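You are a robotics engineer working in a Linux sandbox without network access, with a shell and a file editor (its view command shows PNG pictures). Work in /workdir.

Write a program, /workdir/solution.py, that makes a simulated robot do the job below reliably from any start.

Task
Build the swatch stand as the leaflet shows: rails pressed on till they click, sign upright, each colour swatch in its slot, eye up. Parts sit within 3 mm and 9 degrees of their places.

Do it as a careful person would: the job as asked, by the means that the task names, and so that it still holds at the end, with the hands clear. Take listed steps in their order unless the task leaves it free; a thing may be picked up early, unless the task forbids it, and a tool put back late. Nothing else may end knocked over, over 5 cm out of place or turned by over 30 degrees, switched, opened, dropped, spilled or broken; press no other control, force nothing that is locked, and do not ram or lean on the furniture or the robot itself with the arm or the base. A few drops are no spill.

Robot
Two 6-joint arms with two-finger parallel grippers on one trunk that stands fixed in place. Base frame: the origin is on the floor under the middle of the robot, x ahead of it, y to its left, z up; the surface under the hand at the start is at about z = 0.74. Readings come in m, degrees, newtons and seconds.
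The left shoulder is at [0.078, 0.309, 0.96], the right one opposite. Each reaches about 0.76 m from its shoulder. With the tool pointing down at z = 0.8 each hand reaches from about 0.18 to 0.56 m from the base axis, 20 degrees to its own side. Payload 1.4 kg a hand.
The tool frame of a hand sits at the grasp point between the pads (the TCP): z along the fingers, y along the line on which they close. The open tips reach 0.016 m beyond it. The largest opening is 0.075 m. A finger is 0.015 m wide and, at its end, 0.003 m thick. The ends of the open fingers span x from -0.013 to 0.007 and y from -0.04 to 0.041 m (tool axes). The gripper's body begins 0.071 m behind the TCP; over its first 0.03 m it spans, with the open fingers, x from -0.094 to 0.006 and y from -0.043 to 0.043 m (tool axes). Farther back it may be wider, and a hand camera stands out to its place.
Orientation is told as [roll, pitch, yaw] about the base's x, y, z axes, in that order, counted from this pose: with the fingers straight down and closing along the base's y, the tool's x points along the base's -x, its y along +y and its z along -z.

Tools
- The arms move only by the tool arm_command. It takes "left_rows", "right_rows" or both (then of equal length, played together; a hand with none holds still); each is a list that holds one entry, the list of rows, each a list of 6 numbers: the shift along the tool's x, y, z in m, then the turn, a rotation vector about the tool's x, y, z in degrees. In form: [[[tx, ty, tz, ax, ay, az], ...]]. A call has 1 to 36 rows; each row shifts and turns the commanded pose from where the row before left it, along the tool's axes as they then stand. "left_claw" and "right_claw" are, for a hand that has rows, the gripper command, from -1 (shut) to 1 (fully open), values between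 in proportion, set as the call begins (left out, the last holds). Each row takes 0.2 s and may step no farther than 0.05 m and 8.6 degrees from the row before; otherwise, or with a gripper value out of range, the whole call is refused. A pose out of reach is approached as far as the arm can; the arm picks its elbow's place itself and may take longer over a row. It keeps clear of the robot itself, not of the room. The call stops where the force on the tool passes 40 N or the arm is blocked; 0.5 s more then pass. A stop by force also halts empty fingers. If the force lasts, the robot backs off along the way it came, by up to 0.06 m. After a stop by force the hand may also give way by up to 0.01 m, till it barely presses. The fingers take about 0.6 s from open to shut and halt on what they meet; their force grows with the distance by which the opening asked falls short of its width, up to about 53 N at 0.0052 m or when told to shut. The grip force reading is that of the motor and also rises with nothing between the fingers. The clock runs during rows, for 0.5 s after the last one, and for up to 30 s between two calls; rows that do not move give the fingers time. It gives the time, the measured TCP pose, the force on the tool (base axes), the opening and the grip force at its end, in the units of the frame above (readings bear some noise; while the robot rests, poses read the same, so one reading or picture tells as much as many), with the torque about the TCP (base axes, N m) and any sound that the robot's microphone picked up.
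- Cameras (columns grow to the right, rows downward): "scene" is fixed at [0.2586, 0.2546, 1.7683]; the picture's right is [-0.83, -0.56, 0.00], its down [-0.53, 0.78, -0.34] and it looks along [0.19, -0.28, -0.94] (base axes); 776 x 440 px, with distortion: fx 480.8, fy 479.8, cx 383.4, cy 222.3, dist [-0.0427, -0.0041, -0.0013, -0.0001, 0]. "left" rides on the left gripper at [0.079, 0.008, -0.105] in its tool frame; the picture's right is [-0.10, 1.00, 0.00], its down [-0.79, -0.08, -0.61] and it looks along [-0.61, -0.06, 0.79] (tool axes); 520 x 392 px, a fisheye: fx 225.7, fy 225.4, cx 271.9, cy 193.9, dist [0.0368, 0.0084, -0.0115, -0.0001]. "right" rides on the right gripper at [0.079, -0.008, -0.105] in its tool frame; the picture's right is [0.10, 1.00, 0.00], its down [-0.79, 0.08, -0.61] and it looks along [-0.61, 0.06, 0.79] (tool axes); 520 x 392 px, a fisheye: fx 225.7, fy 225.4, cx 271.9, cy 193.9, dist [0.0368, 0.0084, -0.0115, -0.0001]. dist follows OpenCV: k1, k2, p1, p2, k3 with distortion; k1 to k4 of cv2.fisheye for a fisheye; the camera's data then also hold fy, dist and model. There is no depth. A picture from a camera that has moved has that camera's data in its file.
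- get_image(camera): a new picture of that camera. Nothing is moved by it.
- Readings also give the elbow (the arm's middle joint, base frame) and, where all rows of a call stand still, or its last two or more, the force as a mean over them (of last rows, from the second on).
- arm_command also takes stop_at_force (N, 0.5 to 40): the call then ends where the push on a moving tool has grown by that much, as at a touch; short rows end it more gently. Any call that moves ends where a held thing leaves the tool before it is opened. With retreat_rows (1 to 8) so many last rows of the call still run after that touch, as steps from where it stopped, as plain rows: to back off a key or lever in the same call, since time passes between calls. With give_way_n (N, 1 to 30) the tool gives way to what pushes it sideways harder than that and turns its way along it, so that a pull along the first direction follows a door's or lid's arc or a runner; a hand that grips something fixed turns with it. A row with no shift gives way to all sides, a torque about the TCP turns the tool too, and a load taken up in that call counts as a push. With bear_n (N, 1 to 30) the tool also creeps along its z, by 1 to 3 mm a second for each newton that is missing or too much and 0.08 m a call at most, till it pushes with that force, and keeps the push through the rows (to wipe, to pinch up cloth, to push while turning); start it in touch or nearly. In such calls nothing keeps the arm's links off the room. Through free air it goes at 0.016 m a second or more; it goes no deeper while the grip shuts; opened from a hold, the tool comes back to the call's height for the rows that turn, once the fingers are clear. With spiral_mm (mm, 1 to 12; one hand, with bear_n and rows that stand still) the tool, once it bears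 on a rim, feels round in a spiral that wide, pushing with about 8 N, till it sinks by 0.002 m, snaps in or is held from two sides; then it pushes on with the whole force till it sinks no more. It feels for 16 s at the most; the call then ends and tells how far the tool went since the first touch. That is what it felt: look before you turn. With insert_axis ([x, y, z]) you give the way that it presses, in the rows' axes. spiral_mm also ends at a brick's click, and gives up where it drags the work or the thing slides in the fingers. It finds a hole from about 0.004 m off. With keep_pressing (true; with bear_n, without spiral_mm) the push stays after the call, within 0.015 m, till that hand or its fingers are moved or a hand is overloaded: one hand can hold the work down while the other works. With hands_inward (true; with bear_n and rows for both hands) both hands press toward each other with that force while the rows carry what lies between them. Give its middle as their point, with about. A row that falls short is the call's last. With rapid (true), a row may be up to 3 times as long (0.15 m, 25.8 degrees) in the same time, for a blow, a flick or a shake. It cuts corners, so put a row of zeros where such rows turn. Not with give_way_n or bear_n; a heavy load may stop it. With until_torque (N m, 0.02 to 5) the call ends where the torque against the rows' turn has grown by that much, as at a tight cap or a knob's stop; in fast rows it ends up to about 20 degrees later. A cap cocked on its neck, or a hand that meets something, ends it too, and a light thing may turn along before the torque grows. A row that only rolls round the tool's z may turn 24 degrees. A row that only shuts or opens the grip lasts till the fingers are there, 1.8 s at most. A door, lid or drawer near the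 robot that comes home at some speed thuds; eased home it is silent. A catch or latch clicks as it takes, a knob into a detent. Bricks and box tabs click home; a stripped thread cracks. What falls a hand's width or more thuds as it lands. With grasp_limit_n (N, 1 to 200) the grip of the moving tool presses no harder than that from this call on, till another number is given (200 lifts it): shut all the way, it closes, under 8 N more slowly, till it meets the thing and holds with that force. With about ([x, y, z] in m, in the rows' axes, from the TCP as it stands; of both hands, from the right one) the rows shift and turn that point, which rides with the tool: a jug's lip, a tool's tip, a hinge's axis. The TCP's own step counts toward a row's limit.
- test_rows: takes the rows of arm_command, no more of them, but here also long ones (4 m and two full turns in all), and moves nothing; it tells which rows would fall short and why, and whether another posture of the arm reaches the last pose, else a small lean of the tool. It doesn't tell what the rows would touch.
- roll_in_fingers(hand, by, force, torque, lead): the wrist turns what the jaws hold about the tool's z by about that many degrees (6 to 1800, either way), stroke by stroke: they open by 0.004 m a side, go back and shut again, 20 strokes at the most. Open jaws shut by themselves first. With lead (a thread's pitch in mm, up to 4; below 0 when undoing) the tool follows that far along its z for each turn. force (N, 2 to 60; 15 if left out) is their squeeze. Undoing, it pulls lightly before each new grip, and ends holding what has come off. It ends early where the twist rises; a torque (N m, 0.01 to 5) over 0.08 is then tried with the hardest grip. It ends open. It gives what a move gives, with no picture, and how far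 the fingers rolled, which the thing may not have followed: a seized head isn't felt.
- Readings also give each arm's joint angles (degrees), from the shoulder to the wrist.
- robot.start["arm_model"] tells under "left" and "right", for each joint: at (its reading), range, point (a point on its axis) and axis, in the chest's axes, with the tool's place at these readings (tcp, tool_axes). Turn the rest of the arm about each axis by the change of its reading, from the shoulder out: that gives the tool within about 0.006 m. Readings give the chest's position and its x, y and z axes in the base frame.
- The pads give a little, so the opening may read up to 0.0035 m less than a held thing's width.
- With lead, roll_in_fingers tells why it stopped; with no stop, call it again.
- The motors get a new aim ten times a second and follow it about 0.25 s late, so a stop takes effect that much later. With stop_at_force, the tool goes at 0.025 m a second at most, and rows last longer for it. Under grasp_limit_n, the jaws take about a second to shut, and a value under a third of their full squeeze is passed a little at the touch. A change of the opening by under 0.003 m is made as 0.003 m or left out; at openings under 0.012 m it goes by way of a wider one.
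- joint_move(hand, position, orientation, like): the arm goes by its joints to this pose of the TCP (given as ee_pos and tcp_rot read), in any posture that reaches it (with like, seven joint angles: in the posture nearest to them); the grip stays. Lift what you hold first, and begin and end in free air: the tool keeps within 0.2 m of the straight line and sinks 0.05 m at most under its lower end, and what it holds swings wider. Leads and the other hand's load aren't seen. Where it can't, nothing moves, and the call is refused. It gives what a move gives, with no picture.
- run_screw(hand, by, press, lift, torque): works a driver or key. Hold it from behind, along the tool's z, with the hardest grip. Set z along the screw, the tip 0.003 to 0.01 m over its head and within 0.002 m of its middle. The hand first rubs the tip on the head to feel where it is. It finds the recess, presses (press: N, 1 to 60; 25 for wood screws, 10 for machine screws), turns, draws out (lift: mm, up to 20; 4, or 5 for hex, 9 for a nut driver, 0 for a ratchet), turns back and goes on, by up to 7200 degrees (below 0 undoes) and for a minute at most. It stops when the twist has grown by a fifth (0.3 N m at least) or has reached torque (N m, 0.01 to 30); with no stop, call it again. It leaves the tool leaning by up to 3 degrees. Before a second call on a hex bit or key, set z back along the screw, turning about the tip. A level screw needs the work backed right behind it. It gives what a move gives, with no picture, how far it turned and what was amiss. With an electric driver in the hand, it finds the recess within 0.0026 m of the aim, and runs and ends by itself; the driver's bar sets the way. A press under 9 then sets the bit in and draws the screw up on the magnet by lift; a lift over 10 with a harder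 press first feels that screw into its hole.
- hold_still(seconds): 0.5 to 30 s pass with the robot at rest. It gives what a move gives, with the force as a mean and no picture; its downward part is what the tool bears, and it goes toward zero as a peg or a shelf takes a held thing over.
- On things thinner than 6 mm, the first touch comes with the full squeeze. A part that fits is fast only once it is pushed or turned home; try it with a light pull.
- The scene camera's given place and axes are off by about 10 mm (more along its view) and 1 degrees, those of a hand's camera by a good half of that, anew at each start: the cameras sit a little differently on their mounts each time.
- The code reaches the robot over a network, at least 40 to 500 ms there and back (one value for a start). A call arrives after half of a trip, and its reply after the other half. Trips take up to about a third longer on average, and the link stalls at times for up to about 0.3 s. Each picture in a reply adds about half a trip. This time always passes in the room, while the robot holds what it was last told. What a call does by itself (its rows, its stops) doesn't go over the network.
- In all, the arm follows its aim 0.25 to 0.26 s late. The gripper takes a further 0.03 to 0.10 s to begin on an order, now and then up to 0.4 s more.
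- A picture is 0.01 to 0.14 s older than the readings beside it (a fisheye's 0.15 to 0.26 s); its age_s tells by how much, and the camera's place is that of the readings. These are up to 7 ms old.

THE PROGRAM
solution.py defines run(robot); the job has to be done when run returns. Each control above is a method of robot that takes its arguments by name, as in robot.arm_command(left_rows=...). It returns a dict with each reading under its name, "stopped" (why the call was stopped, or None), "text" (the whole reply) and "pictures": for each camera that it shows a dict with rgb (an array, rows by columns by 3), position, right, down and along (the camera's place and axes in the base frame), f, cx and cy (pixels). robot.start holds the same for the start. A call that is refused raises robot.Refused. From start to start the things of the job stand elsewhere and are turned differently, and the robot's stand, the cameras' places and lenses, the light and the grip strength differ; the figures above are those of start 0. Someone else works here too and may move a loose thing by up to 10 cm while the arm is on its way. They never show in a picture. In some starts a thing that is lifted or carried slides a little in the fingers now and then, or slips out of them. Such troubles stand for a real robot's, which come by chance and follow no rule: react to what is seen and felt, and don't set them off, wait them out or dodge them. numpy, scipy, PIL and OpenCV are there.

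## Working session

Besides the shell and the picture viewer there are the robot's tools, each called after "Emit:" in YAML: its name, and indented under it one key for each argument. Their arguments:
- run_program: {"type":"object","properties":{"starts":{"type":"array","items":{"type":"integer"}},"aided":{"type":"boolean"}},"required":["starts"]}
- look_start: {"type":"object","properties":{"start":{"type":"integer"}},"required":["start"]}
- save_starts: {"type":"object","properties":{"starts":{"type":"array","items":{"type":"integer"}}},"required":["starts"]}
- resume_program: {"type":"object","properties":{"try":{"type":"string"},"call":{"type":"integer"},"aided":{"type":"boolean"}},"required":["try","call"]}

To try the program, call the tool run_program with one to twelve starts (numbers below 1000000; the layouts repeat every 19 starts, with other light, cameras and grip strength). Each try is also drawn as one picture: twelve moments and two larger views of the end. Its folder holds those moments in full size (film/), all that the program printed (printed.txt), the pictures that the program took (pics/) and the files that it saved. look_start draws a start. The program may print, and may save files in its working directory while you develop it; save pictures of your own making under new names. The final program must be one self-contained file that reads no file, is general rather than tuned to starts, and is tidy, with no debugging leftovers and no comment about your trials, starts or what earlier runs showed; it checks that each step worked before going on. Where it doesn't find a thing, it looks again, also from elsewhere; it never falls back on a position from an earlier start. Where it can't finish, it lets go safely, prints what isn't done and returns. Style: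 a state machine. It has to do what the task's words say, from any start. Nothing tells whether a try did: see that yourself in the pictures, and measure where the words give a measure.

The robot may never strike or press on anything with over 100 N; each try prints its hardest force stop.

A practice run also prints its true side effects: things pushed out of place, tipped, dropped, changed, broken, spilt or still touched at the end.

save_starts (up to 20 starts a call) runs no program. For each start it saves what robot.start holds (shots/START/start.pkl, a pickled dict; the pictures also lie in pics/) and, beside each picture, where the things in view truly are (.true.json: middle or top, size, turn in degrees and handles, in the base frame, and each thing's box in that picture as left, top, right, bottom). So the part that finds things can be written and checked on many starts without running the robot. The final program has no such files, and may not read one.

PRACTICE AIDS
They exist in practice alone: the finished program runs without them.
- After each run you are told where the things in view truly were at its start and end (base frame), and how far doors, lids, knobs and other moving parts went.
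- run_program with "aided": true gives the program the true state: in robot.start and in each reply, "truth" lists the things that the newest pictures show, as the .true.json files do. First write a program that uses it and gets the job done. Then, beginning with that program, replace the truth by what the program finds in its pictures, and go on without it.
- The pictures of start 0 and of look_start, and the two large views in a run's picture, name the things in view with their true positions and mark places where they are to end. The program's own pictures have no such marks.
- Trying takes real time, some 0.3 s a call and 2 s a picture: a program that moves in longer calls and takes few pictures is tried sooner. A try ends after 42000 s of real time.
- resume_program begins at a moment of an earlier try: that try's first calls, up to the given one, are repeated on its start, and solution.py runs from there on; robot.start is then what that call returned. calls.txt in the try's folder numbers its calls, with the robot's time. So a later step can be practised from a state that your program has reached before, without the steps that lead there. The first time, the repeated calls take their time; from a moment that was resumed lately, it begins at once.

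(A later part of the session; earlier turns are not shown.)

```bash
cd /workdir; awk '/located high rail 0.81/{f=1} f' runs/041_start320/say.txt | cut -c1-150 | grep "grasp\|pull\|==.*pick" | head -30; awk '/located high rail 0.81/{f=1} f' runs/041_start320/say.txt | cut -c1-150 | head -40
```

```text
== 182 pick t 602.6 cpu 123.36
  # grasp high rail 28.45 left 58.0 [-55.   15.8   0.   20.    0.    2.2 742.2]
== 188 pull_free t 624.3 cpu 128.53
  # pull [ 0.2 10.   0. ] 30.03
== 193 pick t 664.0 cpu 237.71
  # grasp high rail 29.6 left 58.0 [-55.   14.2   0.   20.    0.    3.3 743.3]
== 199 pull_free t 679.6 cpu 242.47
  # pull [ -0.2 -10.    0. ] 30.23
== 204 pick t 719.1 cpu 379.93
  # grasp high rail 29.65 left 58.0 [-55.   14.2   0.   20.    0.    3.  743. ]
== 211 pull_free t 738.7 cpu 384.95
  # pull [  0.3 -10.    0. ] 30.23
== 216 pick t 777.7 cpu 522.65
  # grasp high rail 29.63 left 58.0 [-55.   14.2   0.   20.    0.    3.1 743.1]
== 223 pull_free t 797.9 cpu 528.16
  # pull [  0.5 -10.    0. ] 30.24
== 228 pick t 836.5 cpu 672.08
  # grasp high rail 29.62 left 58.0 [-55.   14.2   0.   20.    0.    3.2 743.2]
== 234 pull_free t 852.8 cpu 677.39
  # pull [  0.7 -10.    0. ] 30.25
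== 239 pick t 892.2 cpu 796.34
  # grasp high rail 28.98 left 58.0 [-55.   15.8   0.   20.    0.    2.1 742.1]
== 246 pull_free t 912.2 cpu 801.85
  # pull [  0.8 -10.    0. ] 30.24
== 251 pick t 950.8 cpu 919.5
  # grasp high rail 28.18 left 58.0 [-55.   15.8   0.   20.    0.    2.4 742.4]
== 257 pull_free t 966.2 cpu 924.75
  # pull [  0.7 -10.    0. ] 30.24
== 262 pick t 1005.8 cpu 1037.47
  # grasp high rail 28.97 left 58.0 [-55.   15.8   0.   20.    0.    2.1 742.1]
  # located high rail 0.81 [480.7  95.5 766.5] -1.29 [ 0.   0.9 -0.3]
== 179 draw_plinth t 575.2 cpu 122.61
  # room 22.07 19.54 1.42
== 179 next_part t 575.2 cpu 122.88
== 179 read_part t 575.2 cpu 122.88
   180 l to [481.5 131.9 835.8] err [-0.5 -0.6  2. ] [-0.1 -0.5 -0. ] F [ 1.  0. -0.] op 75.0
   see 181 plinth+ 0.67 OK 505 d [-0.3  0.7 -0.4] [-0.   0.  -0.2]
   see 181 high rail 0.94 OK 312 d [-0.2  0.2  0.9] [-1.8  0.1  0.4]
   see 182 high rail 0.95 OK 312 d [ 0.2 -0.1  0.5] [-1.7  0.3 -0.2]
   see 182 high rail 0.95 OK 311 d [ 0.2 -0.5 -0.7] [-1.6  0.2 -0.1]
  # turn None [(np.float32(204.44765), False), (np.float32(203.51552), True)]
== 182 pick t 602.6 cpu 123.36
  # grasp high rail 28.45 left 58.0 [-55.   15.8   0.   20.    0.    2.2 742.2]
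   183 l to [424.8 144.4 823.7] err [-0.4  1.  -2. ] [-0.   0.2 -0.3] F [ 2. -1. -1.] op 58.0
   see 184 plinth+ 0.86 OK 711 d [-1.5 -0.1 -0.3] [-0.   0.2 -0.1]
   see 184 high rail 0.84 OK 180 d [-0.5 -0.1 -0.2] [-0.  -0.1  0. ]
   185 l to [424.1 131.1 790.9] err [-2.6 -0.1  0.5] [-0.1  0.1 -0.1] F [-1.  1.  2.] op 58.0
   see 186 plinth+ 0.81 OK 701 d [-1.2 -0.3 -0.2] [-0.   0.1 -0.1]
   see 186 high rail 0.78 OK 177 d [-0.2 -0.2 -0.2] [ 0.2  0.  -0.1]
   187 l to [423.8 121.7 767.6] err [-1.   0.2  0.1] [-0.2  0.2 -0. ] F [-1.  0.  1.] op 58.0
   see 188 plinth+ 0.8 OK 520 d [-0.9 -0.  -0.5] [ 0.   0.1 -0.1]
   see 188 high rail 0.66 OK 139 d [-0.  -0.3 -0.2] [ 0.1 -0.  -0. ]
   see 188 high rail 0.66 OK 139 d [-0.1 -0.3 -0.1] [ 0.2 -0.  -0. ]
== 188 pull_free t 624.3 cpu 128.53
  # pull [ 0.2 10.   0. ] 30.03
   189 l play  [424.6 121.9 768.3] F [-2.2, -0.3, 1.1] op 47.7  
   190 l to [424.8 131.9 768.3] err [-1.3 -2.6  0. ] [-0.4 -0.  -0.2] F [ 1.  0. -2.] op 47.7
   191 l play  [423.4 130.2 767.7] F [0.6, -1.1, -1.9] op 57.7  
   192 l to [423.4 130.2 827.7] err [ 0.3  1.  -1.9] [-0.  -0.2 -0.1] F [ 0. -0. -1.] op 57.7
   see 193 plinth+ 0.84 OK 698 d [-1.  -0.2  0. ] [-0.   0.2 -0. ]
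   see 193 high rail 0.81 OK 160 d [-1.  -3.7 -0.3] [-0.   0.  -0.2]
== 193 pick t 664.0 cpu 237.71
  # grasp high rail 29.6 left 58.0 [-55.   14.2   0.   20.    0.    3.3 743.3]
   194 l to [423.5 150.9 824.7] err [ 0.6 -0.7  1.4] [-0.   0.1  0.2] F [ 0. -0.  0.] op 57.7
   see 195 plinth+ 0.87 OK 726 d [-0.6 -0.   0.1] [-0.   0.1 -0. ]
   see 195 high rail 0.82 OK 180 d [ 0.1 -0.1 -0.5] [-0.  0.  0.]
   196 l to [423.3 138.1 792. ] err [-1.5 -1.2 -0.5] [-0.1 -0.1  0. ] F [0. 0. 1.] op 57.7
   see 197 plinth+ 0.78 OK 709 d [-1.1 -0.3 -0. ] [-0.   0.1 -0.1]
   see 197 high rail 0.74 OK 179 d [ 0.1 -0.3 -0.6] [-0.  0.  0.]
   198 l to [423.1 128.8 768.5] err [-0.9 -1.5 -1.1] [0.  0.4 0. ] F [-1.  0.  1.] op 57.7
```

```bash
cd /workdir; ls; ls dev src v | head -100; cat solution.py | head; wc -l src/*.py
```

```text
dev
k0.py
mont.py
pics
runs
shots
solution.py
src
start0
v
dev:
__pycache__
ar0.py
b1.py
b2.py
b3.py
bm0.py
bm1.py
bm2.py
bm3.py
cal0.py
cal15.pkl
ck0.py
ck1.py
ck2.py
cl0.py
cn0.py
cn1.py
cn2.py
cn3.py
cn4.py
cn5.py
devw.py
drop.py
ed.py
ends.py
fake.py
fing.pkl
g1.py
g2.py
g3.py
g4.py
g5.py
g6.py
g7.py
g8.py
g9.py
h0.py
ip0.py
k1.py
k2.py
kin.py
kt.py
kt0.py
lc0.py
lc1.py
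lc2.py
lc3.py
lc4.py
lc5.py
lc6.py
lk0.py
lk1.py
lm.py
marks.pk
mk.py
nv0.py
o1.py
o2.py
o3.py
os0.py
os1.py
pg0.py
pg1.py
pg2.py
pr.py
ps.py
pv.py
pv.tmp
q1.py
q2.py
q3.py
q4.py
q5.py
rc0.py
ri0.py
rp.py
s1.py
s2.py
s3.py
say.txt
sl0.py
sl1.py
sm.py
stub.sh
su0.py
su1.py
sw0.py
t1.py
t2.py
t3.py
t4.py
t5.py
t6.py
t7.py
t8.py
t9.py
tr0.py
ts0.py
ts1.py
import sys;sys.path.insert(0,'/workdir/dev')
from devw import run
  1010 src/a_base.py
   317 src/b_rig.py
   815 src/c_job.py
  2142 total
```

```bash
cd /workdir; sed -n 1,420p src/c_job.py
```

```text
from b_rig import *

# ---------------------------------------------------------------- the job

LEAN = 20
WORK_PLACE, WORK_YAW = np.array([345, -5, TABLE_Z]), 180
FALLEN = spread((5, 5, 5), (4, 3, 3))
IN_SLOT = spread((0.5, 0.3, 0.2), (2.5, 0.5, 1))
IN_TRAY = IN_SLOT[[1, 0, 2, 4, 3, 5]]
IN_JAWS = spread((1.0, 0.15, 1.0), (0.5, 1.0, 0.5))
SLID = spread((0.5, 0.05, 0.5), (0.1, 0.5, 0.1))
CLICKED = spread(0.3, (0.5, 0.1, 0.1))
LET_GO = spread((0.6, 0.4, 3), (3, 1, 1))
ASKEW = spread((4, 0.4, 4), (3, 12, 1))
HAND_OVER_X, HAND_OVER_Z = 420, 900
FEELING_SPOTS = ((0, 0), (0, 2), (0, -2), (2.5, -1), (2.5, 1.5), (-2.5, 1), (-2.5, -1.5), (0, -4), (0, 4))
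COLOUR_NAMES = [name for row in ROWS.values() for name in row]
SIGN_TILT = 4
PATIENCE = 8


def resting_poses(part, centre, yaws):
    """A part standing and lying on either side, for each yaw."""
    rests = [np.eye(4)] + [pose((0, side * part.height / 2, part.width / 2), rx(90 * side)) for side in (-1, 1)]
    return [[pose(centre, rz(yaw)) @ rest for yaw in yaws] for rest in rests]


def rolled(part, T):
    """The poses that a part takes as it rolls about its length."""
    level = Rotation.align_vectors([T[:3, 0], UP], [(1, 0, 0), UP], [np.inf, 1])[0].as_matrix()
    middle = part.height / 2 * UP
    return [pose(apply(T, middle), level @ rx(angle)) @ pose(-middle) for angle in range(0, 360, 30)]


def standing(part):
    return part.T[2, 2] > 0.7


def rest_frame(part, up=UP):
    """A frame (in the part's axes) under the middle of the face that is down, and the part's width and height there."""
    size, local = (part.high[0] - part.low[0])[:3], up @ part.T[:3, :3]
    k = np.argmax(np.abs(local) * (part.kind == "swatch", 1, 1))
    z = np.sign(local[k]) * np.eye(3)[k]
    x = np.eye(3)[2 if part.kind == "swatch" and k < 2 else 0]
    y = np.cross(z, x)
    return pose(part.height / 2 * UP - size[k] / 2 * z, np.array([x, y, z]).T), size @ np.abs(y), size[k]


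def side_room(points, bodies):
    """Least level distance from the points to anything that rises above them."""
    least = 25.0
    for body in bodies:
        out = body.outside(points)
        gaps = np.linalg.norm(np.maximum(out[..., :2], 0), axis=2) + np.minimum(out[..., :2].max(2), 0)
        least = min(least, np.where(out[..., 2] < 0, gaps, least).min())
    return least


class Grasp:
    """A tool pose T in a part's axes, with the way back from it and the width that the jaws will meet."""

    def __init__(self, arm, part, T, back, width, poor):
        self.arm, self.part, self.T, self.back, self.width, self.poor = arm, part, T, back, width, poor
        self.opening = self.cost = None

    def before(self, step):
        return self.part.T @ shifted(self.T, self.back * step)


class Job(Rig):
    """The state machine: each state is a method that returns the next one, or raises Trouble."""

    def __init__(self, robot):
        super().__init__(robot)
        self.plinth, self.sign = make_plinth(self.belief), make_sign(self.belief)
        self.trays = {arm: make_tray(self.belief) for arm in self.arms}
        self.rails = {name: make_rail(self.belief, name) for name in ("low", "middle", "high")}
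        self.swatches = [make_swatch(self.belief) for _ in COLOUR_NAMES]
        self.views, self.todo, self.done, self.lost, self.left_out = {}, [], [], [], []
        self.arm = self.grasp = None
        self.troubles, self.slides, self.placing, self.homes = 0, 0, False, {}

    # ------------------------------------------------------------ finding things

    def park(self, arm):
        place = tool_pose((330, 340 * arm.side, 930 + 60 * (arm.held is self.sign)), 0, 10)
        if distance(arm.T, place)[0] > 25:
            self.travel(arm, place)

    def view_from(self, arm, T):
        """Takes a free hand to a viewpoint if that is within reach and clear. Returns whether it did."""
        if arm.held or arm.room(T) < 2 or clearance(apply(T, gripper_points(75)), self.obstacles(arm)) < 12:
            return False
        self.park(self.other(arm))
        self.travel(arm, T, 75)
        return True

    def middle(self):
        return np.mean([tray.T[1, 3] for tray in self.trays.values()])

    def calibrate(self):
        """Finds how each camera sits on its hand from pictures of the fingers."""
        for arm in self.arms:
            self.move(arm, tool_pose((310, 330 * arm.side, 900), 0, 0), opening=75)
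            for opening in (75, 30):
                self.grip(arm, opening)
                view = self.look(arm)
                fit(view, [arm], lambda: Marks.on_fingers(view), 0.4)
        return self.find_trays

    def find_trays(self):
        for arm, tray in self.trays.items():
            if tray not in self.scene:
                self.find_tray(arm, tray)
        leaflet = make_leaflet(self.belief)
        leaflet.mean = pose(np.mean([tray.T[:3, 3] for tray in self.trays.values()], 0))
        self.unseen.append(leaflet)
        return self.find_parts

    def find_tray(self, arm, tray):
        """Finds a tray and the colours of its swatches, and keeps three pictures of it."""
        for x, y, yaw in ((430, 300, 0), (400, 240, 15), (400, 370, -15), (470, 300, 0)):
            self.move(arm, tool_pose((x, y * arm.side, 970), yaw * arm.side, 15), opening=75)
            view = self.look(arm)
            poses = [pose((545, 305 * arm.side, TABLE_Z), rz(turn)) for turn in range(-15, 16, 3)]
            if hunt([view], tray, [], poses, grid(140, 180, 5, 5), 0.85, bonus=swatch_contrast):
                break
        else:
            raise Trouble(f"the {arm.name} tray is not to be seen")
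        swatches = [swatch for swatch in self.swatches if not swatch.parent][:len(TRAY_PLACES)]
        for swatch, place in zip(swatches, TRAY_PLACES):
            swatch.put(tray, pose((*place, TRAY_FLOOR), rz(-90)), IN_TRAY)
            tray.hole(*place, STRIP_TOP, 2.6, 15.8, chamfer=0)
        self.scene += [tray, *swatches]
        self.views[tray] = [view]
        self.name_swatches()
        self.see(view, tray, *swatches)
        self.store(view, tray)
        for side in (1, -1):
            self.move(arm, self.within_reach(arm, tool_pose(apply(tray.T, (-45, 10 * side, 150)), 70 * side, 10)))
            view = self.look(arm)
            if self.see(view, tray, *swatches):
                self.views[tray].append(self.store(view, tray))
        self.name_swatches()
        self.move(arm, tool_pose((330, 340 * arm.side, 930), 0, 10))

    def name_swatches(self):
        found = [swatch for swatch in self.swatches if swatch.parent]
        colours = [swatch_colour(self.views[swatch.parent], swatch) for swatch in found]
        for swatch, name in zip(found, name_colours(colours, COLOUR_NAMES)):
            swatch.name, swatch.colour[:] = name + " swatch", COLOURS[name]
        self.note([s.name[:5] for s in found], np.array(colours[-6:]).round().tolist())

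    def find_parts(self):
        """Finds the sign and the rails in the pictures of the trays."""
        def stand_sign(tray):
            self.sign.put(tray, pose((SIGN_STRIP_X, 0, TRAY_FLOOR), rz(-90)), IN_TRAY)
            return sum(Marks.on_bodies(view, [self.sign], self.scene + [self.sign]).score() for view in self.views[tray])

        self.note("sign", [stand_sign(t) for t in self.trays.values()])
        tray = max(self.trays.values(), key=stand_sign)
        stand_sign(tray)
        tray.box((SIGN_STRIP_X - 7, -95, TRAY_FLOOR), (SIGN_STRIP_X + 7, 95, STRIP_TOP), "tray")
        self.scene.append(self.sign)
        start, sightings = self.belief.save(), []
        for rail, (tray, views) in product(self.rails.values(), self.views.items()):
            for poses in resting_poses(rail, apply(tray.T, (55, 0, TRAY_FLOOR)), yaw_of(tray.T) + np.arange(-114, -65, 6)):
                if hunt(views, rail, self.scene, poses, grid(65, 36, 4, 6, tray.T[:3, :3]), 0.33, tries=3, bonus=apart_from(self.scene, rail)):
                    evidence = sum(Marks.on_bodies(view, [rail], self.scene + [rail]).evidence() for view in views)
                    sightings.append((evidence, rail, views, rail.T))
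                self.belief.restore(start)
        self.note([(round(e), r.name[0], T[:3, 3].round().tolist()) for e, r, _, T in sightings])
        for _, rail, views, T in sorted(sightings, key=lambda sighting: -sighting[0]):
            if rail not in self.scene and choose(views, rail, self.scene, [T], ON_LEVEL, 0.25, apart_from(self.scene, rail)):
                self.scene.append(rail)
        self.lost = [rail for rail in self.rails.values() if rail not in self.scene]
        for rail in self.lost:
            rail.mean = pose((500, self.middle(), TABLE_Z))
        self.views = {}
        return self.read_leaflet

    def read_leaflet(self):
        """Gives each part its seat and puts the parts in the leaflet's order."""
        for row, rail in self.rails.items():
            rail.holder, rail.seat = self.plinth, pose((0, RAIL_Y[row], RAIL_Z))
        named = {swatch.name: swatch for swatch in self.swatches}
        self.todo = list(self.rails.values())
        for row, names in ROWS.items():
            for name, x in zip(names, SLOT_X):
                swatch = named[name + " swatch"]
                swatch.holder, swatch.seat = self.rails[row], pose((x, 0, RAIL_HEIGHT[row] - SLOT_DEPTH))
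                self.todo.append(swatch)
        self.sign.holder, self.sign.seat = self.plinth, pose((0, RIDGE_Y, RIDGE_TOP - RIDGE_DEPTH))
        self.todo.append(self.sign)
        return self.find_plinth

    def find_plinth(self):
        self.plinth.mean = pose((470, self.middle(), TABLE_Z))
        for arm in self.arms:
            self.move(arm, tool_pose((460, self.middle() + 70 * arm.side, 950), -25 * arm.side, 25))
            view = self.look(arm)
            self.see(view, *family(self.trays[arm], self.scene))
            poses = [self.plinth.T @ pose(rotation=rz(yaw)) for yaw in range(0, 360, 6)]
            if self.plinth in self.scene:
                self.keep_track(view, [self.plinth])
            elif hunt([view], self.plinth, self.scene, poses, grid(170, 130, 8, 8), 0.55, blur=3):
                self.scene.append(self.plinth)
            self.park(arm)
        if self.plinth not in self.scene:
            self.lost.insert(0, self.plinth)
        return self.search

    def look_around(self, place, thing):
        """Pictures of a place from up to three sides, each tied to the things that are known there."""
        views, known = [], [body for body in self.scene if body not in family(thing, self.scene)]
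        for arm in sorted(self.arms, key=lambda arm: np.linalg.norm(arm.base - place)):
            bearing = np.degrees(np.arctan2(*(place - arm.base)[1::-1])) + 7 * self.troubles - 15
            for turn in (0, 60, -60):
                if len(views) < 3 and self.view_from(arm, self.within_reach(arm, looking_at(place, bearing + turn, 20, 290))):
                    view = self.look(arm)
                    for holder in (body for body in (*self.trays.values(), self.plinth) if body in known):
                        self.see(view, *family(holder, known))
                    views.append(self.store(view))
        return views

    def search(self):
        """Finds whatever is lost: first around where it was, then all over the table."""
        while self.lost:
            thing = self.lost[0]
            last = np.r_[thing.T[:2, 3], TABLE_Z]
            others = [np.array([x, self.middle() + y, TABLE_Z]) for x in (330, 540) for y in (-300, 0, 300)]
            for place in [last] + sorted(others, key=lambda place: np.linalg.norm(place - last)):
                if self.locate(thing, place, self.look_around(place, thing)):
                    break
            else:
                if thing.kind in ("swatch", "sign"):
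                    return self.give_up
                raise Trouble(f"the {thing.name} is not to be seen")
            self.scene += [thing] * (thing not in self.scene)
            self.lost.remove(thing)
        return self.draw_plinth

    def locate(self, thing, place, views):
        """Looks for a thing in pictures of a place. Returns whether it was found."""
        if not views:
            return False
        if thing.kind in ("plinth", "tray"):
            turns = range(0, 360, 6) if thing is self.plinth else range(-24, 25, 4)
            poses = [pose(place, rz(yaw_of(thing.T) + turn)) for turn in turns]
            score = hunt(views, thing, self.scene, poses, grid(140, 140, 7, 7), 0.5, blur=3)
        else:
            silhouette = Silhouette(views, thing, [body for body in self.scene if body is not thing])
            shifts = np.vstack([grid(144, 144, 8, 8) + height * UP for height in (3, 17, 35)])
            poses = resting_poses(thing, place, range(0, 360 if thing is self.sign else 180, 9))
            guesses = silhouette.guesses(sum(poses, []), shifts)
            self.info = [(T, silhouette.cover(apply(T, silhouette.points), 1) / 2) for T in guesses]
            if thing.kind == "rail":
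                guesses = [T for guess in guesses for T in rolled(thing, guess)]
            score = choose(views, thing, self.scene, [thing.T, thing.holder.T @ thing.seat, *guesses], FALLEN, 0.55, silhouette.bonus)
        self.note("located", thing.name, score, thing.T[:3, 3], yaw_of(thing.T), thing.T[:3, 2])
        return score > 0

    def observe(self, arm, part):
        """Takes a picture, fits the things near the hand and then the part. Returns how well that fits."""
        view = self.look(arm)
        needed = self.plinth if part.parent in self.arms and part is self.arm.held and self.placing else part.parent
        for holder in (*self.trays.values(), self.plinth):
            bodies = [body for body in family(holder, self.scene) if body is not part]
            if needed in bodies:
                self.keep_track(view, bodies)
            elif holder is not part and np.linalg.norm((holder.T - arm.T)[:2, 3]) < 200:
                self.see(view, *bodies, need=0.55)
        if part.parent in self.arms:
            edge_on = part.parent is arm and part.kind != "rail"
            return self.follow(view, [part], [k * SLID for k in ((0,) if edge_on else (1, 5, 14))], TIPS)
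        if part.parent:
            return self.follow(view, [part], (0, ASKEW) if part.parent is part.holder else (0,))
        self.keep_track(view, family(part, self.scene))

    # ------------------------------------------------------------ setting the plinth

    def work_room(self, T):
        """The least margin with which both hands reach the seats of a plinth that stands at T."""
        places = [(x, RAIL_Y[row], RAIL_Z + RAIL_HEIGHT[row] + 90) for row in ("low", "high") for x in SLOT_X[::3]]
        places += [(8, RAIL_Y[row], RAIL_Z + 4) for row in self.rails if self.rails[row] in self.todo]
        return min(arm.room(T @ tips_at(place, 180, LEAN)) for place in places for arm in self.arms)

    def work_pose(self):
        """Where the plinth is best worked on: between the trays, its front to the left."""
        rim = np.array([(x, y, 6) for x in np.linspace(-210, 105, 22) for y in np.linspace(-92, 92, 13)])
        things = [body for body in self.scene if not body.parent and body is not self.plinth]
        poses = [pose(WORK_PLACE + step, rz(WORK_YAW)) for step in sorted(grid(20, 100, 10, 10), key=np.linalg.norm)]
        return max(poses, key=lambda T: min(self.work_room(T), 20) + 5 * min(side_room(apply(T, rim), things), 10))

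    def plinth_way(self, goal):
        start = self.plinth.T
        if abs(wrap(WORK_YAW - yaw_of(start))) < 15 and start[0, 3] < goal[0, 3] + 30:
            return between(start, goal, 10, 3)
        open_place = pose((WORK_PLACE[0] + 20, self.middle(), TABLE_Z), start[:3, :3])
        turned = pose(open_place[:3, 3], goal[:3, :3])
        return between(start, open_place, 10, 5) + between(open_place, turned, 10, 5) + between(turned, goal, 10, 5)

    def plan_slide(self, body, way):
        """A hold on one of its bars that takes a body far along its way, and how far. A tilted hold, or one on
        a bar's very end or on a tenon, is weak: it only serves to draw the body nearer."""
        plans, free = [], [arm for arm in self.arms if not arm.held]
        spots = [(bar @ pose((x, 0, 0)), width, abs(x) / 20 + 20 * (length / 2 - abs(x) < 10)) for bar, length, width in body.bars
                 for x in (0, -35, 35, -70, 70, -80, 80, -88, 88) if abs(x) < length / 2]
        for arm, (spot, width, cost), yaw, lean, tilt in product(free, spots, (0, 180), (LEAN, 5, 35), range(-32, 33, 8)):
            opening = min(width + 22, 4 * width)
            grasp = Grasp(arm, body, spot @ tips_at((0, 0, opening / 200 * abs(tilt)), yaw, lean, tilt), UP, width, bool(tilt) or cost >= 20)
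            grasp.opening, room = opening, min(arm.room(grasp.before(0)), arm.room(grasp.before(30)))
            if room > 5:
                steps = next((k for k, T in enumerate(way) if arm.room(T @ grasp.T) < 8 or grasp.poor and T[0, 3] < WORK_PLACE[0] + 90), len(way))
                worth = min(steps, 25) + 0.3 * steps + 5 * (steps == len(way)) - cost - abs(tilt) - abs(lean - LEAN) / 10 + min(room, 20) / 10
                plans.append((worth, steps, grasp))
        for _, steps, grasp in sorted(plans, key=lambda plan: -plan[0]):
            points = gripper_points(grasp.opening)
            if steps and min(clearance(apply(grasp.before(step), points), self.obstacles(grasp.arm)) for step in (0, 25)) > 0:
                return grasp, steps
        raise Trouble(f"there is no way to slide the {body.name}", body)

    def slide(self, body, way):
        """Slides the plinth or a tray over the table, as far along a way as one hold allows."""
        grasp, steps = self.plan_slide(body, way)
        self.note("plan", body.name, grasp.arm.name, steps, len(way), grasp.T[:3, 3], grasp.T[:3, 2], way[-1][:2, 3])
        arm, across = grasp.arm, unit(grasp.T[:3, 1] * (1, 1, 0))
        self.park(self.other(arm))
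        self.close_in(grasp, 85)
        self.shut(grasp)
        held = inv(body.T) @ arm.T
        held = shifted(held, across * (across @ (grasp.T - held)[:3, 3]))
        self.move(arm, *[shifted(T @ held, UP) for T in way[:steps]], pace=15, free=False)
        at = arm.T @ inv(held)
        self.leave_at(grasp, pose((*at[:2, 3], TABLE_Z), rz(yaw_of(at))))

    def leave_at(self, grasp, T):
        """Lets go of something that has been slid to T. Jaws that have lost it stay shut, lest they wedge in a gap."""
        arm, body = grasp.arm, grasp.part
        body.put(None, T, ON_LEVEL)
        if arm.opening < grasp.width / 2:
            raise Trouble(f"the {body.name} slipped out of the fingers", body)
        self.grip(arm, grasp.opening)
        self.move(arm, self.within_reach(arm, shifted(arm.T, 60 * UP)))
        self.observe(arm, body)

    def draw_plinth(self):
        """Slides and turns the plinth until both hands can work on it."""
        goal, turn = self.work_pose(), abs(wrap(WORK_YAW - yaw_of(self.plinth.T)))
        self.note("room", self.work_room(goal), self.work_room(self.plinth.T), turn)
        if turn < 8 and self.work_room(self.plinth.T) > min(self.work_room(goal) - 8, 15) - 2 * self.slides:
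            return self.next_part
        self.count_slide()
        self.slide(self.plinth, self.plinth_way(goal))
        for arm in self.arms:
            self.park(arm)
        return self.draw_plinth

    def count_slide(self):
        self.slides += 1
        if self.slides > 16:
            raise Trouble("sliding does not bring things within reach")

    def draw_tray(self):
        """Slides a tray nearer, until the next part can be drawn straight up out of its slot."""
        part = self.todo[0]
        tray, start = part.parent, part.parent.mean
        rim = np.array([(x, y, 6) for x in np.linspace(-127, 127, 13) for y in (-135, 135)])
        for length, bearing in product(range(10, 200, 10), (0, -15, 15, -30, 30)):
            step = -rz(bearing)[:, 0]
            tray.mean = shifted(start, length * step)
            if side_room(apply(tray.T, rim), [self.plinth]) > 0 and self.plan_grasp(part, 1.5 + length / 50):
                break
        else:
            tray.mean = start
            raise Trouble("there is no way to take the " + part.name, part)
        tray.mean = start
        self.homes.setdefault(tray, start)
        self.count_slide()
        self.slide(tray, between(start, shifted(start, (length + 10) * step), 10, 3))
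        return self.pick

    def return_trays(self):
        """Slides the trays that were drawn nearer back to where they stood."""
        for tray, home in self.homes.items():
            if distance(tray.T, home)[0] > 20:
                self.count_slide()
                self.slide(tray, between(tray.T, home, 10, 3))
                return self.return_trays
        return self.inspect

    # ------------------------------------------------------------ taking parts

    def next_part(self):
        if not self.todo:
            return self.return_trays
        part, self.placing = self.todo[0], False
        if part.parent not in self.arms:
            if part.kind != "rail" and self.at_seat(part):
                return self.check
            return self.pick if standing(part) else self.read_part
        self.arm = part.parent
        if part.mean[2, 2] < -0.7:
            return self.carry
        return self.hand_over if self.rights(self.arm, part, inv(part.mean)) else self.set_down

    def read_part(self):
        """Looks at a part that lies to see which way its slots or its eye point."""
        part = self.todo[0]
        middle = apply(part.T, part.height / 2 * UP)
        for turn, reach, side, arm in product((0, 25, -25, 50, -50), (190, 230), (90, -90), self.arms):
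            if self.view_from(arm, looking_at(middle, yaw_of(part.T) + side + turn, 25, reach)):
                self.observe(arm, part)
                self.other_way_up(self.look(arm), part, 0.1)
                break
        return self.pick

    def grasps(self, part):
        """Ways to take a part from above, cheapest first: cost, place, bite, yaw, lean and tilt."""
        deepest = min(max(rest_frame(part)[2] - 3, 4), dict(rail=22, swatch=14, sign=16)[part.kind])
```

```bash
cd /workdir; sed -n 420,820p src/c_job.py
```

```text
        deepest = min(max(rest_frame(part)[2] - 3, 4), dict(rail=22, swatch=14, sign=16)[part.kind])
        if part.kind == "rail":
            spots = (0, 30, 60, 88) if standing(part) else (55, 70, 85)
            places = {side * x: (x - spots[0]) / 10 for x in spots for side in (-1, 1)}
        else:
            places = {0: 0} if standing(part) else {-12: 0, -18: 1, -5: 2}
        tilts = (-3, 0, 3) if part.parent else range(-34, 35, 2)
        return sorted((places[x] + abs(tilt) / 2 + abs(lean - LEAN) / 8 + 12 * (deepest / bite - 1), x, bite, yaw, lean, tilt)
                      for x, bite, yaw, lean, tilt in product(places, np.linspace(deepest, 3, 11), (0, 180), (LEAN, 5, -10), tilts))

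    @staticmethod
    def rights(arm, part, T):
        """Whether handing a part over from a grasp leaves it more upright in the other hand."""
        if part.kind == "rail":
            return T[0, 3] * np.sign(T[0, 0]) < -38 and T[2, 1] * arm.side < 0.5
        return T[2, 0] > 0.7 and T[2, 3] < part.height / 2

    def serves(self, grasp):
        """Whether a grasp suits what comes after it."""
        arm, part, T = grasp.arm, grasp.part, grasp.T
        if not standing(part):
            return self.rights(arm, part, T)
        if part is not self.sign and T[0, 0] < 0:
            T = pose(rotation=rz(180)) @ T
        return T[0, 0] > 0 and arm.room(part.holder.T @ part.seat @ self.upright(T)) > 0

    @staticmethod
    def upright(T):
        """A grasp as it is once the jaws have set the part's faces along their own."""
        return tips_at(apply(T, TIPS), 180, -np.degrees(np.arcsin(T[2, 0])))

    def plan_grasp(self, part, least=np.inf):
        """The cheapest grasp of a part that is within reach, clear of its neighbours and well clear of the loose
        swatches, if there is one. A poor one only serves to slide a rail."""
        rest, width, height = rest_frame(part)
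        best, things = None, self.scene + self.unseen
        loose = [swatch for swatch in self.swatches if swatch is not part]
        for (cost, x, bite, yaw, lean, tilt), arm in product(self.grasps(part), self.arms):
            if cost >= least:
                break
            grasp = Grasp(arm, part, rest @ tips_at((x, 0, height - bite - width / 2 * abs(rx(tilt)[2, 1])), yaw, lean, tilt),
                          rest[:3, :3] @ rz(yaw) @ rx(tilt) @ UP, width, bite < min(7, height - 1) or abs(x) > 30 and standing(part))
            way = [grasp.before(step) for step in (0, 10, 25)]
            if min(arm.room(way[0]), arm.room(way[2])) < 3:
                continue
            if not self.serves(grasp):
                grasp.poor, cost = True, cost + 25
            if cost >= least or grasp.poor and part.kind != "rail":
                continue
            for opening in np.minimum(width + np.array([16, 10, 24]), 75):
                gap = min(clearance(apply(T, gripper_points(opening)), things) for T in way)
                total = cost + 4 * max(0, 2.5 - gap) ** 2 + 0.2 * max(0, 6 - gap) + max(0, 3 - arm.room(way[0]) / 10)
                if gap <= 0 or total >= least:
                    continue
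                spare = min(clearance(apply(way[0], gripper_points(size)), loose, 0) for size in (opening, width))
                total += max(0, 5 - spare) ** 2
                if spare > 0 and total < least:
                    best, least, grasp.opening, grasp.cost = grasp, total, opening, total
                    self.info = (x, bite, yaw, lean, tilt, gap, spare)
        return best

    def close_in(self, grasp, far=60):
        """Brings the open jaws around a part, guided by pictures."""
        arm, part = grasp.arm, grasp.part
        self.travel(arm, self.within_reach(arm, grasp.before(far)), grasp.opening)
        for step, within in ((25, 2.5), (0, 1.5), (None, None)):
            self.observe(arm, part)
            if step == 0:
                self.settle(arm, grasp.before(25), 2.5, 1)
            if step is not None:
                self.move(arm, grasp.before(step), pace=10 + step)
        self.settle(arm, grasp.before(0), 1.5, 2)

    def shut(self, grasp):
        self.grip(grasp.arm, 0)
        if not grasp.width - 3 < grasp.arm.opening < grasp.width + 6:
            self.grip(grasp.arm, grasp.opening)
            raise Trouble(f"the {grasp.part.name} is not between the fingers", grasp.part)

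    def take(self, grasp):
        """Shuts the jaws, which sets the part's faces along their own."""
        arm, part = grasp.arm, grasp.part
        self.shut(grasp)
        T = inv(arm.T) @ part.T
        face = T[:3, np.abs(T[1, :3]).argmax()]
        turn = Rotation.align_vectors([(0, 1, 0)], [face * np.sign(face[1])])[0].as_matrix()
        T = shifted(pose(rotation=turn) @ shifted(T, -TIPS), TIPS)
        T[1, 3] -= apply(T, (0, 0, part.height / 2))[1]
        part.put(arm, T, IN_JAWS)
        arm.held, arm.grip_width = part, grasp.width

    def let_go(self, arm, holder, sigma):
        part, arm.held = arm.held, None
        part.put(holder, inv(holder.T) @ part.T if holder else part.T, sigma)
        self.grip(arm, min(arm.grip_width + 14, 75))

    def pick(self):
        part = self.todo[0]
        in_tray = part.parent in self.trays.values()
        grasp = self.plan_grasp(part, 8 if in_tray else np.inf)
        if not grasp and in_tray:
            return self.draw_tray
        if not grasp:
            raise Trouble("there is no way to take the " + part.name, part)
        self.note("grasp", part.name, grasp.cost, grasp.arm.name, grasp.opening, np.round(self.info, 1))
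        arm, self.arm, self.grasp = grasp.arm, grasp.arm, grasp
        self.park(self.other(arm))
        self.close_in(grasp)
        if grasp.poor and not self.at_seat(part):
            return self.pull_free
        self.take(grasp)
        if part.kind == "rail" and self.at_seat(part):
            return self.press
        start = arm.T
        self.move(arm, shifted(start, 18 * UP), pace=6, free=False, rest=0)
        self.move(arm, self.within_reach(arm, shifted(start, 65 * UP)), rest=1)
        return self.next_part

    def pull_free(self):
        """Slides a rail that is hemmed in or far off to where it can be taken well."""
        arm, part = self.arm, self.grasp.part
        start, (rest, width, _) = part.T, rest_frame(part)
        things = [body for body in self.obstacles(arm) if body is not part]
        foot = apply(start @ rest, [(x, y * width, 5) for x in np.linspace(-99, 99, 23) for y in (-0.5, 0.5)])
        steps = np.array(list(product((0, -20, 20, -50, 50, -90, 90), (0, -10, 10, -20, 20, -30, 30, -60, 60), (0,)))) @ rz(yaw_of(start)).T
        least, shift, enough = np.inf, np.zeros(3), min(2, side_room(foot, things) - 0.5)
        for step in sorted(steps[1:], key=np.linalg.norm):
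            if arm.room(shifted(arm.T, step)) > 2 and all(side_room(foot + step * k / 6, things) > enough for k in range(1, 7)):
                part.mean, price = shifted(start, step), np.linalg.norm(step) / 20
                grasp = self.plan_grasp(part, least - price - 0.5)
                if grasp:
                    least, shift = grasp.cost + price, step
        part.mean = start
        self.note("pull", shift, least)
        self.count_slide()
        self.shut(self.grasp)
        self.move(arm, shifted(arm.T, shift), pace=6, free=False)
        self.leave_at(self.grasp, shifted(start, shift))
        return self.pick

    def hand_over(self):
        """Turns a part that lay on its side halfway up and lets the other hand take it from its own side."""
        giver, taker, part = self.arm, self.other(self.arm), self.arm.held
        stage = pose((HAND_OVER_X, 0, HAND_OVER_Z), rx(45 * giver.side))
        rest, width, height = rest_frame(part, -giver.side * giver.T[:3, 1] if part.kind == "rail" else part.T[:3, 2])
        place = min((stage @ pose(rotation=rz(yaw)) @ inv(rest) for yaw in (0, 180)), key=lambda T: (T @ inv(part.mean))[2, 2])
        spot = (-8, 0, max(height - 20, 3)) if part.kind == "rail" else (0, 0, height - 14)
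        grasp = Grasp(taker, part, inv(place) @ stage @ tips_at(spot, 0, LEAN), rest[:3, 2], width, False)
        grasp.opening = width + 20
        self.travel(giver, place @ inv(part.mean))
        self.observe(giver, part)
        if part.kind == "rail":
            self.travel(taker, self.within_reach(taker, grasp.before(70)), grasp.opening)
            if self.other_way_up(self.look(taker), part, 12):
                raise Trouble(f"the {part.name} is the other way up")
        self.close_in(grasp, 70)
        self.take(grasp)
        giver.held = None
        self.grip(giver, min(giver.grip_width + 24, 75))
        self.move(giver, giver.T @ pose((0, 0, -40)), giver.T @ pose((0, 0, -90)), pace=15)
        self.park(giver)
        self.observe(taker, part)
        return self.next_part

    def put_on_table(self, arm):
        """Sets what a hand holds down on a free place."""
        part = arm.held
        rest = rest_frame(part, -arm.T[:3, 2])[0]
        points, things = self.outline(arm, 60), self.obstacles(arm)
        poses = [pose((x, y * arm.side, TABLE_Z), rz(yaw)) @ inv(rest) @ inv(part.mean)
                 for x, y, yaw in product((310, 270), (290, 350, 230, 410), (90, -90, 0, 180))]
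        T = max(poses, key=lambda T: min(arm.room(T), clearance(apply(shifted(T, 25 * UP), points), things),
                                         side_room(apply(T @ part.mean, part.points), things), 15))
        self.park(self.other(arm))
        self.travel(arm, shifted(T, 50 * UP))
        self.move(arm, shifted(T, -2 * UP), pace=6, free=False)
        part.mean = inv(arm.T) @ T @ part.mean
        self.let_go(arm, None, ON_LEVEL)
        self.move(arm, shifted(arm.T, 60 * UP))
        return part

    def set_down(self):
        """Lays down a part that has to be taken another way."""
        self.observe(self.arm, self.put_on_table(self.arm))
        return self.next_part

    # ------------------------------------------------------------ placing parts

    def over_seat(self, part, height):
        """The tool pose that holds a part this far above its seat."""
        return part.holder.T @ shifted(part.seat, height * UP) @ inv(part.mean)

    def offset(self, part):
        """Shift (mm) and turn (degrees) of a part from its seat, in its holder's axes."""
        T = inv(part.holder.T) @ part.T
        step = difference(part.seat, T @ pose(rotation=rz(180 * (T[0, 0] < 0 and part is not self.sign))))
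        return np.r_[step[:3], np.degrees(step[3:])]

    def at_seat(self, part):
        return np.all(np.abs(self.offset(part)) < ((3, 3, 7, 8, 4, 3) if part.kind == "rail" else (2.5, 2.5, 4, 8.5, 5, 5)))

    def carry(self):
        """Brings a part over its seat and sees how it sits in the fingers. A hand sees its own swatch or sign
        edge-on, so for these the other hand watches too."""
        arm, part, self.placing = self.arm, self.arm.held, True
        if part is not self.sign and self.over_seat(part, 0)[0, 0] > 0:
            part.mean = part.mean @ pose(rotation=rz(180))
        eyes = [arm] if part.kind == "rail" else [self.other(arm), arm]
        self.travel(arm, self.within_reach(arm, self.over_seat(part, part.depth + 55)))
        if part.kind != "rail":
            self.watch(eyes[0], apply(part.T, (0, 0, 20)))
        from_high = [self.observe(eye, part) for eye in eyes]
        if part.kind == "rail" and slots_agree(self.look(arm), part, self.scene) is False:
            part.turn_over()
            raise Trouble(f"the {part.name} is the other way up")
        self.move(arm, self.over_seat(part, part.depth + 15))
        from_low = [self.observe(eye, part) for eye in eyes]
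        if not (from_high[0] or from_low[0]) and self.troubles < 3:
            raise Trouble(f"the {part.name} is not to be seen in the fingers")
        return self.lead_in if part is self.sign else self.insert

    def lead_in(self):
        """Dips one corner of the sign into the ridge, slides it to the slot's end and brings the other corner down."""
        arm, sign = self.arm, self.sign
        corner = np.array([sign.high[0, 0], 0, 0])

        def tipped(inset, aside, height, tilt=SIGN_TILT):
            return self.plinth.T @ sign.seat @ pose(corner + (-inset, aside, height), ry(tilt)) @ pose(-corner) @ inv(sign.mean)

        def corner_heights():
            self.observe(self.other(arm), sign)
            self.note("corners", self.offset(sign), apply(inv(self.plinth.T @ sign.seat) @ sign.T, corner))
            return apply(inv(self.plinth.T @ sign.seat) @ sign.T, [corner, -corner])[:, 2]

        for aside in -arm.side * np.array([0.7, 0.7, 2.5, -1.5]):
            self.move(arm, tipped(5, aside, sign.depth + 4), pace=6)
            self.observe(arm, sign)
            corner_heights()
            self.settle(arm, tipped(5, aside, sign.depth + 4), 0.8, 2)
            self.move(arm, tipped(5, aside, sign.depth - 7), pace=2, free=False)
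            if corner_heights()[0] < sign.depth - 3.5:
                break
        else:
            raise Trouble("the sign's corner does not find the slot")
        self.move(arm, tipped(-2, 0, sign.depth - 7), tipped(-2, 0, 3, 0), tipped(0, 0, 0, 0), pace=2, free=False)
        if corner_heights().max() > 5:
            raise Trouble("the sign does not go in")
        return self.release

    def insert(self):
        arm, part = self.arm, self.arm.held
        self.move(arm, self.over_seat(part, part.depth + 4))
        self.observe(arm, part)
        self.note("off", self.offset(part))
        self.settle(arm, self.over_seat(part, part.depth + 4), 1.2, 2)
        if distance(arm.T, self.over_seat(part, part.depth + 4))[0] > 6:
            raise Trouble(f"the {part.name} cannot be brought over its seat")
        self.move(arm, self.over_seat(part, 0), pace=3, free=False)
        self.note("in", self.offset(part))
        return self.feel

    def feel(self):
        """Circles and twists a part that stands on the rim, at one spot after the other, till it sinks in."""
        arm, part = self.arm, self.arm.held
        rim, spots = self.offset(part)[2], list(FEELING_SPOTS)
        while (here := self.offset(part))[2] > part.depth - (3 if part.kind == "rail" else 5.5):
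            if not spots:
                raise Trouble(f"the {part.name} does not go in")
            spot = spots.pop(0)
            middle = np.r_[here[:2] if here[2] < min(rim - 0.8, part.depth - 2) else spot, min(here[2], part.depth)]
            way = [pose(middle + 2 * rz(angle)[:, 1], rz(2 * np.sin(np.radians(1.5 * angle)))) for angle in range(0, 481, 30)]
            self.move(arm, *[part.holder.T @ part.seat @ T @ inv(part.mean) for T in (*way, pose(middle))], load=4.5)
            self.note("felt", spot, self.offset(part))
        if np.abs(here[:2]).max() > 5:
            raise Trouble(f"the {part.name} has come down beside its seat")
        return self.press

    def press(self):
        """Presses a rail till it clicks, and a swatch lightly onto the floor of its slot."""
        arm, part = self.arm, self.arm.held
        if part.kind != "rail":
            self.push(arm, [1, 2, 3, 4])
            return self.release
        for force in (29, 37):
            if not self.clicks:
                self.push(arm, [*np.linspace(5, force, 7), force, force, force / 2, 2])
        if not self.clicks:
            raise Trouble(f"the {part.name} does not click")
        return self.release

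    def release(self):
        arm, part = self.arm, self.arm.held
        self.plinth.loosen(PUSHED)
        self.note("pressed", self.offset(part))
        self.move(arm, shifted(arm.T, -max(self.offset(part)[2], 0) * UP), free=False)
        self.note("let go", self.offset(part))
        self.let_go(arm, part.holder, IN_SLOT)
        part.put(part.holder, part.seat, CLICKED if part.kind == "rail" else LET_GO)
        self.move(arm, shifted(arm.T, 45 * UP), pace=15)
        return self.check

    def viewpoints(self, place):
        """Takes a hand to one view of a place on the stand after the other, and yields that hand."""
        left, right = self.arms
        self.watch(left, place)
        yield left
        for arm, yaw in ((left, -85), (left, -50), (right, 70), (left, -115)):
            if self.view_from(arm, looking_at(place, yaw, 25, 190)):
                yield arm

    def in_place(self, part):
        """Looks at a part until it is plainly seen in its place; if it never is, the clearest picture decides."""
        verdicts = []
        for arm in self.viewpoints(apply(part.holder.T @ part.seat, (part.height - 5) * UP)):
            part.put(part.holder, part.seat, LET_GO)
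            seen = self.observe(arm, part)
            self.note("left", seen, self.offset(part))
            if seen > 0.6 and self.at_seat(part):
                return True
            verdicts.append((seen, seen and self.at_seat(part)))
        return max(verdicts)[1]

    def check(self):
        """A rail has shown by its click that it is home; anything else has to be seen in its place."""
        part = self.todo[0]
        if part.kind == "rail":
            self.plinth.bars.append((shifted(part.seat, max(part.height - 16, 4) * UP), 2 * part.high[0, 0], part.width))
        elif not self.in_place(part):
            raise Trouble(f"the {part.name} is not in its place", part)
        self.done.append(self.todo.pop(0))
        self.troubles = self.clicks = 0
        return self.next_part

    # ------------------------------------------------------------ ending and recovering

    def inspect(self):
        """Looks at every loose part of the finished stand once more."""
        self.park(self.arms[1])
        for part in sorted((part for part in self.done if part.kind != "rail"), key=lambda part: part.seat[0, 3]):
            if not self.in_place(part):
                self.done.remove(part)
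                self.todo.append(part)
                raise Trouble(f"the {part.name} has left its place", part)
        return self.finish

    def finish(self):
        for arm in self.arms:
            self.park(arm)

    def give_up(self):
        """Lets go safely, and goes on with the other parts unless they depend on this one."""
        for arm in self.arms:
            if arm.held:
                self.put_on_table(arm)
        if not self.todo or self.todo[0].kind == "rail":
            return self.finish
        self.left_out.append(self.todo.pop(0))
        self.lost = [thing for thing in self.lost if thing not in self.left_out]
        self.troubles = 0
        return self.search

    def back_off(self):
        """Gets both hands clear; what they hold stays in them. After repeated trouble the arms are trusted less,
        and a rail is set down to be found and taken anew."""
        for arm in sorted(self.arms, key=lambda arm: bool(arm.held)):
            if self.troubles > 1:
                self.belief.fade(arm.block[:12], 0.9, np.r_[OFFSET_SIGMA, SAG_SIGMA])
            if arm.held:
                self.move(arm, self.within_reach(arm, shifted(arm.T, 50 * UP)), pace=15)
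            elif clearance(apply(arm.T, gripper_points(round(arm.opening))), self.scene) < 20:
                self.move(arm, self.within_reach(arm, shifted(arm.T, -50 * arm.T[:3, 2])), pace=15)
            self.park(arm)
        if self.troubles > PATIENCE:
            return self.give_up
        for arm in self.arms:
            if arm.held and arm.held.kind == "rail" and self.troubles % 3 == 0:
                self.lost.append(self.put_on_table(arm))
        return self.search if self.todo or self.done else self.find_trays

    def step(self, state):
        return state()

    def run(self, state=None):
        state = state or self.calibrate
        while state:
            try:
                state = self.step(state)
            except (Trouble, self.robot.Refused) as trouble:
                self.note("TROUBLE", trouble)
                self.troubles += 1
                lost = getattr(trouble, "lost", None)
                if lost and lost.parent not in self.arms and lost not in self.lost:
                    self.lost.append(lost)
                state = self.back_off if self.troubles <= PATIENCE + 3 else None
        if self.left_out or self.todo or not self.done:
            print("Not done:", ", ".join(part.name for part in self.left_out + self.todo) or "everything")
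```

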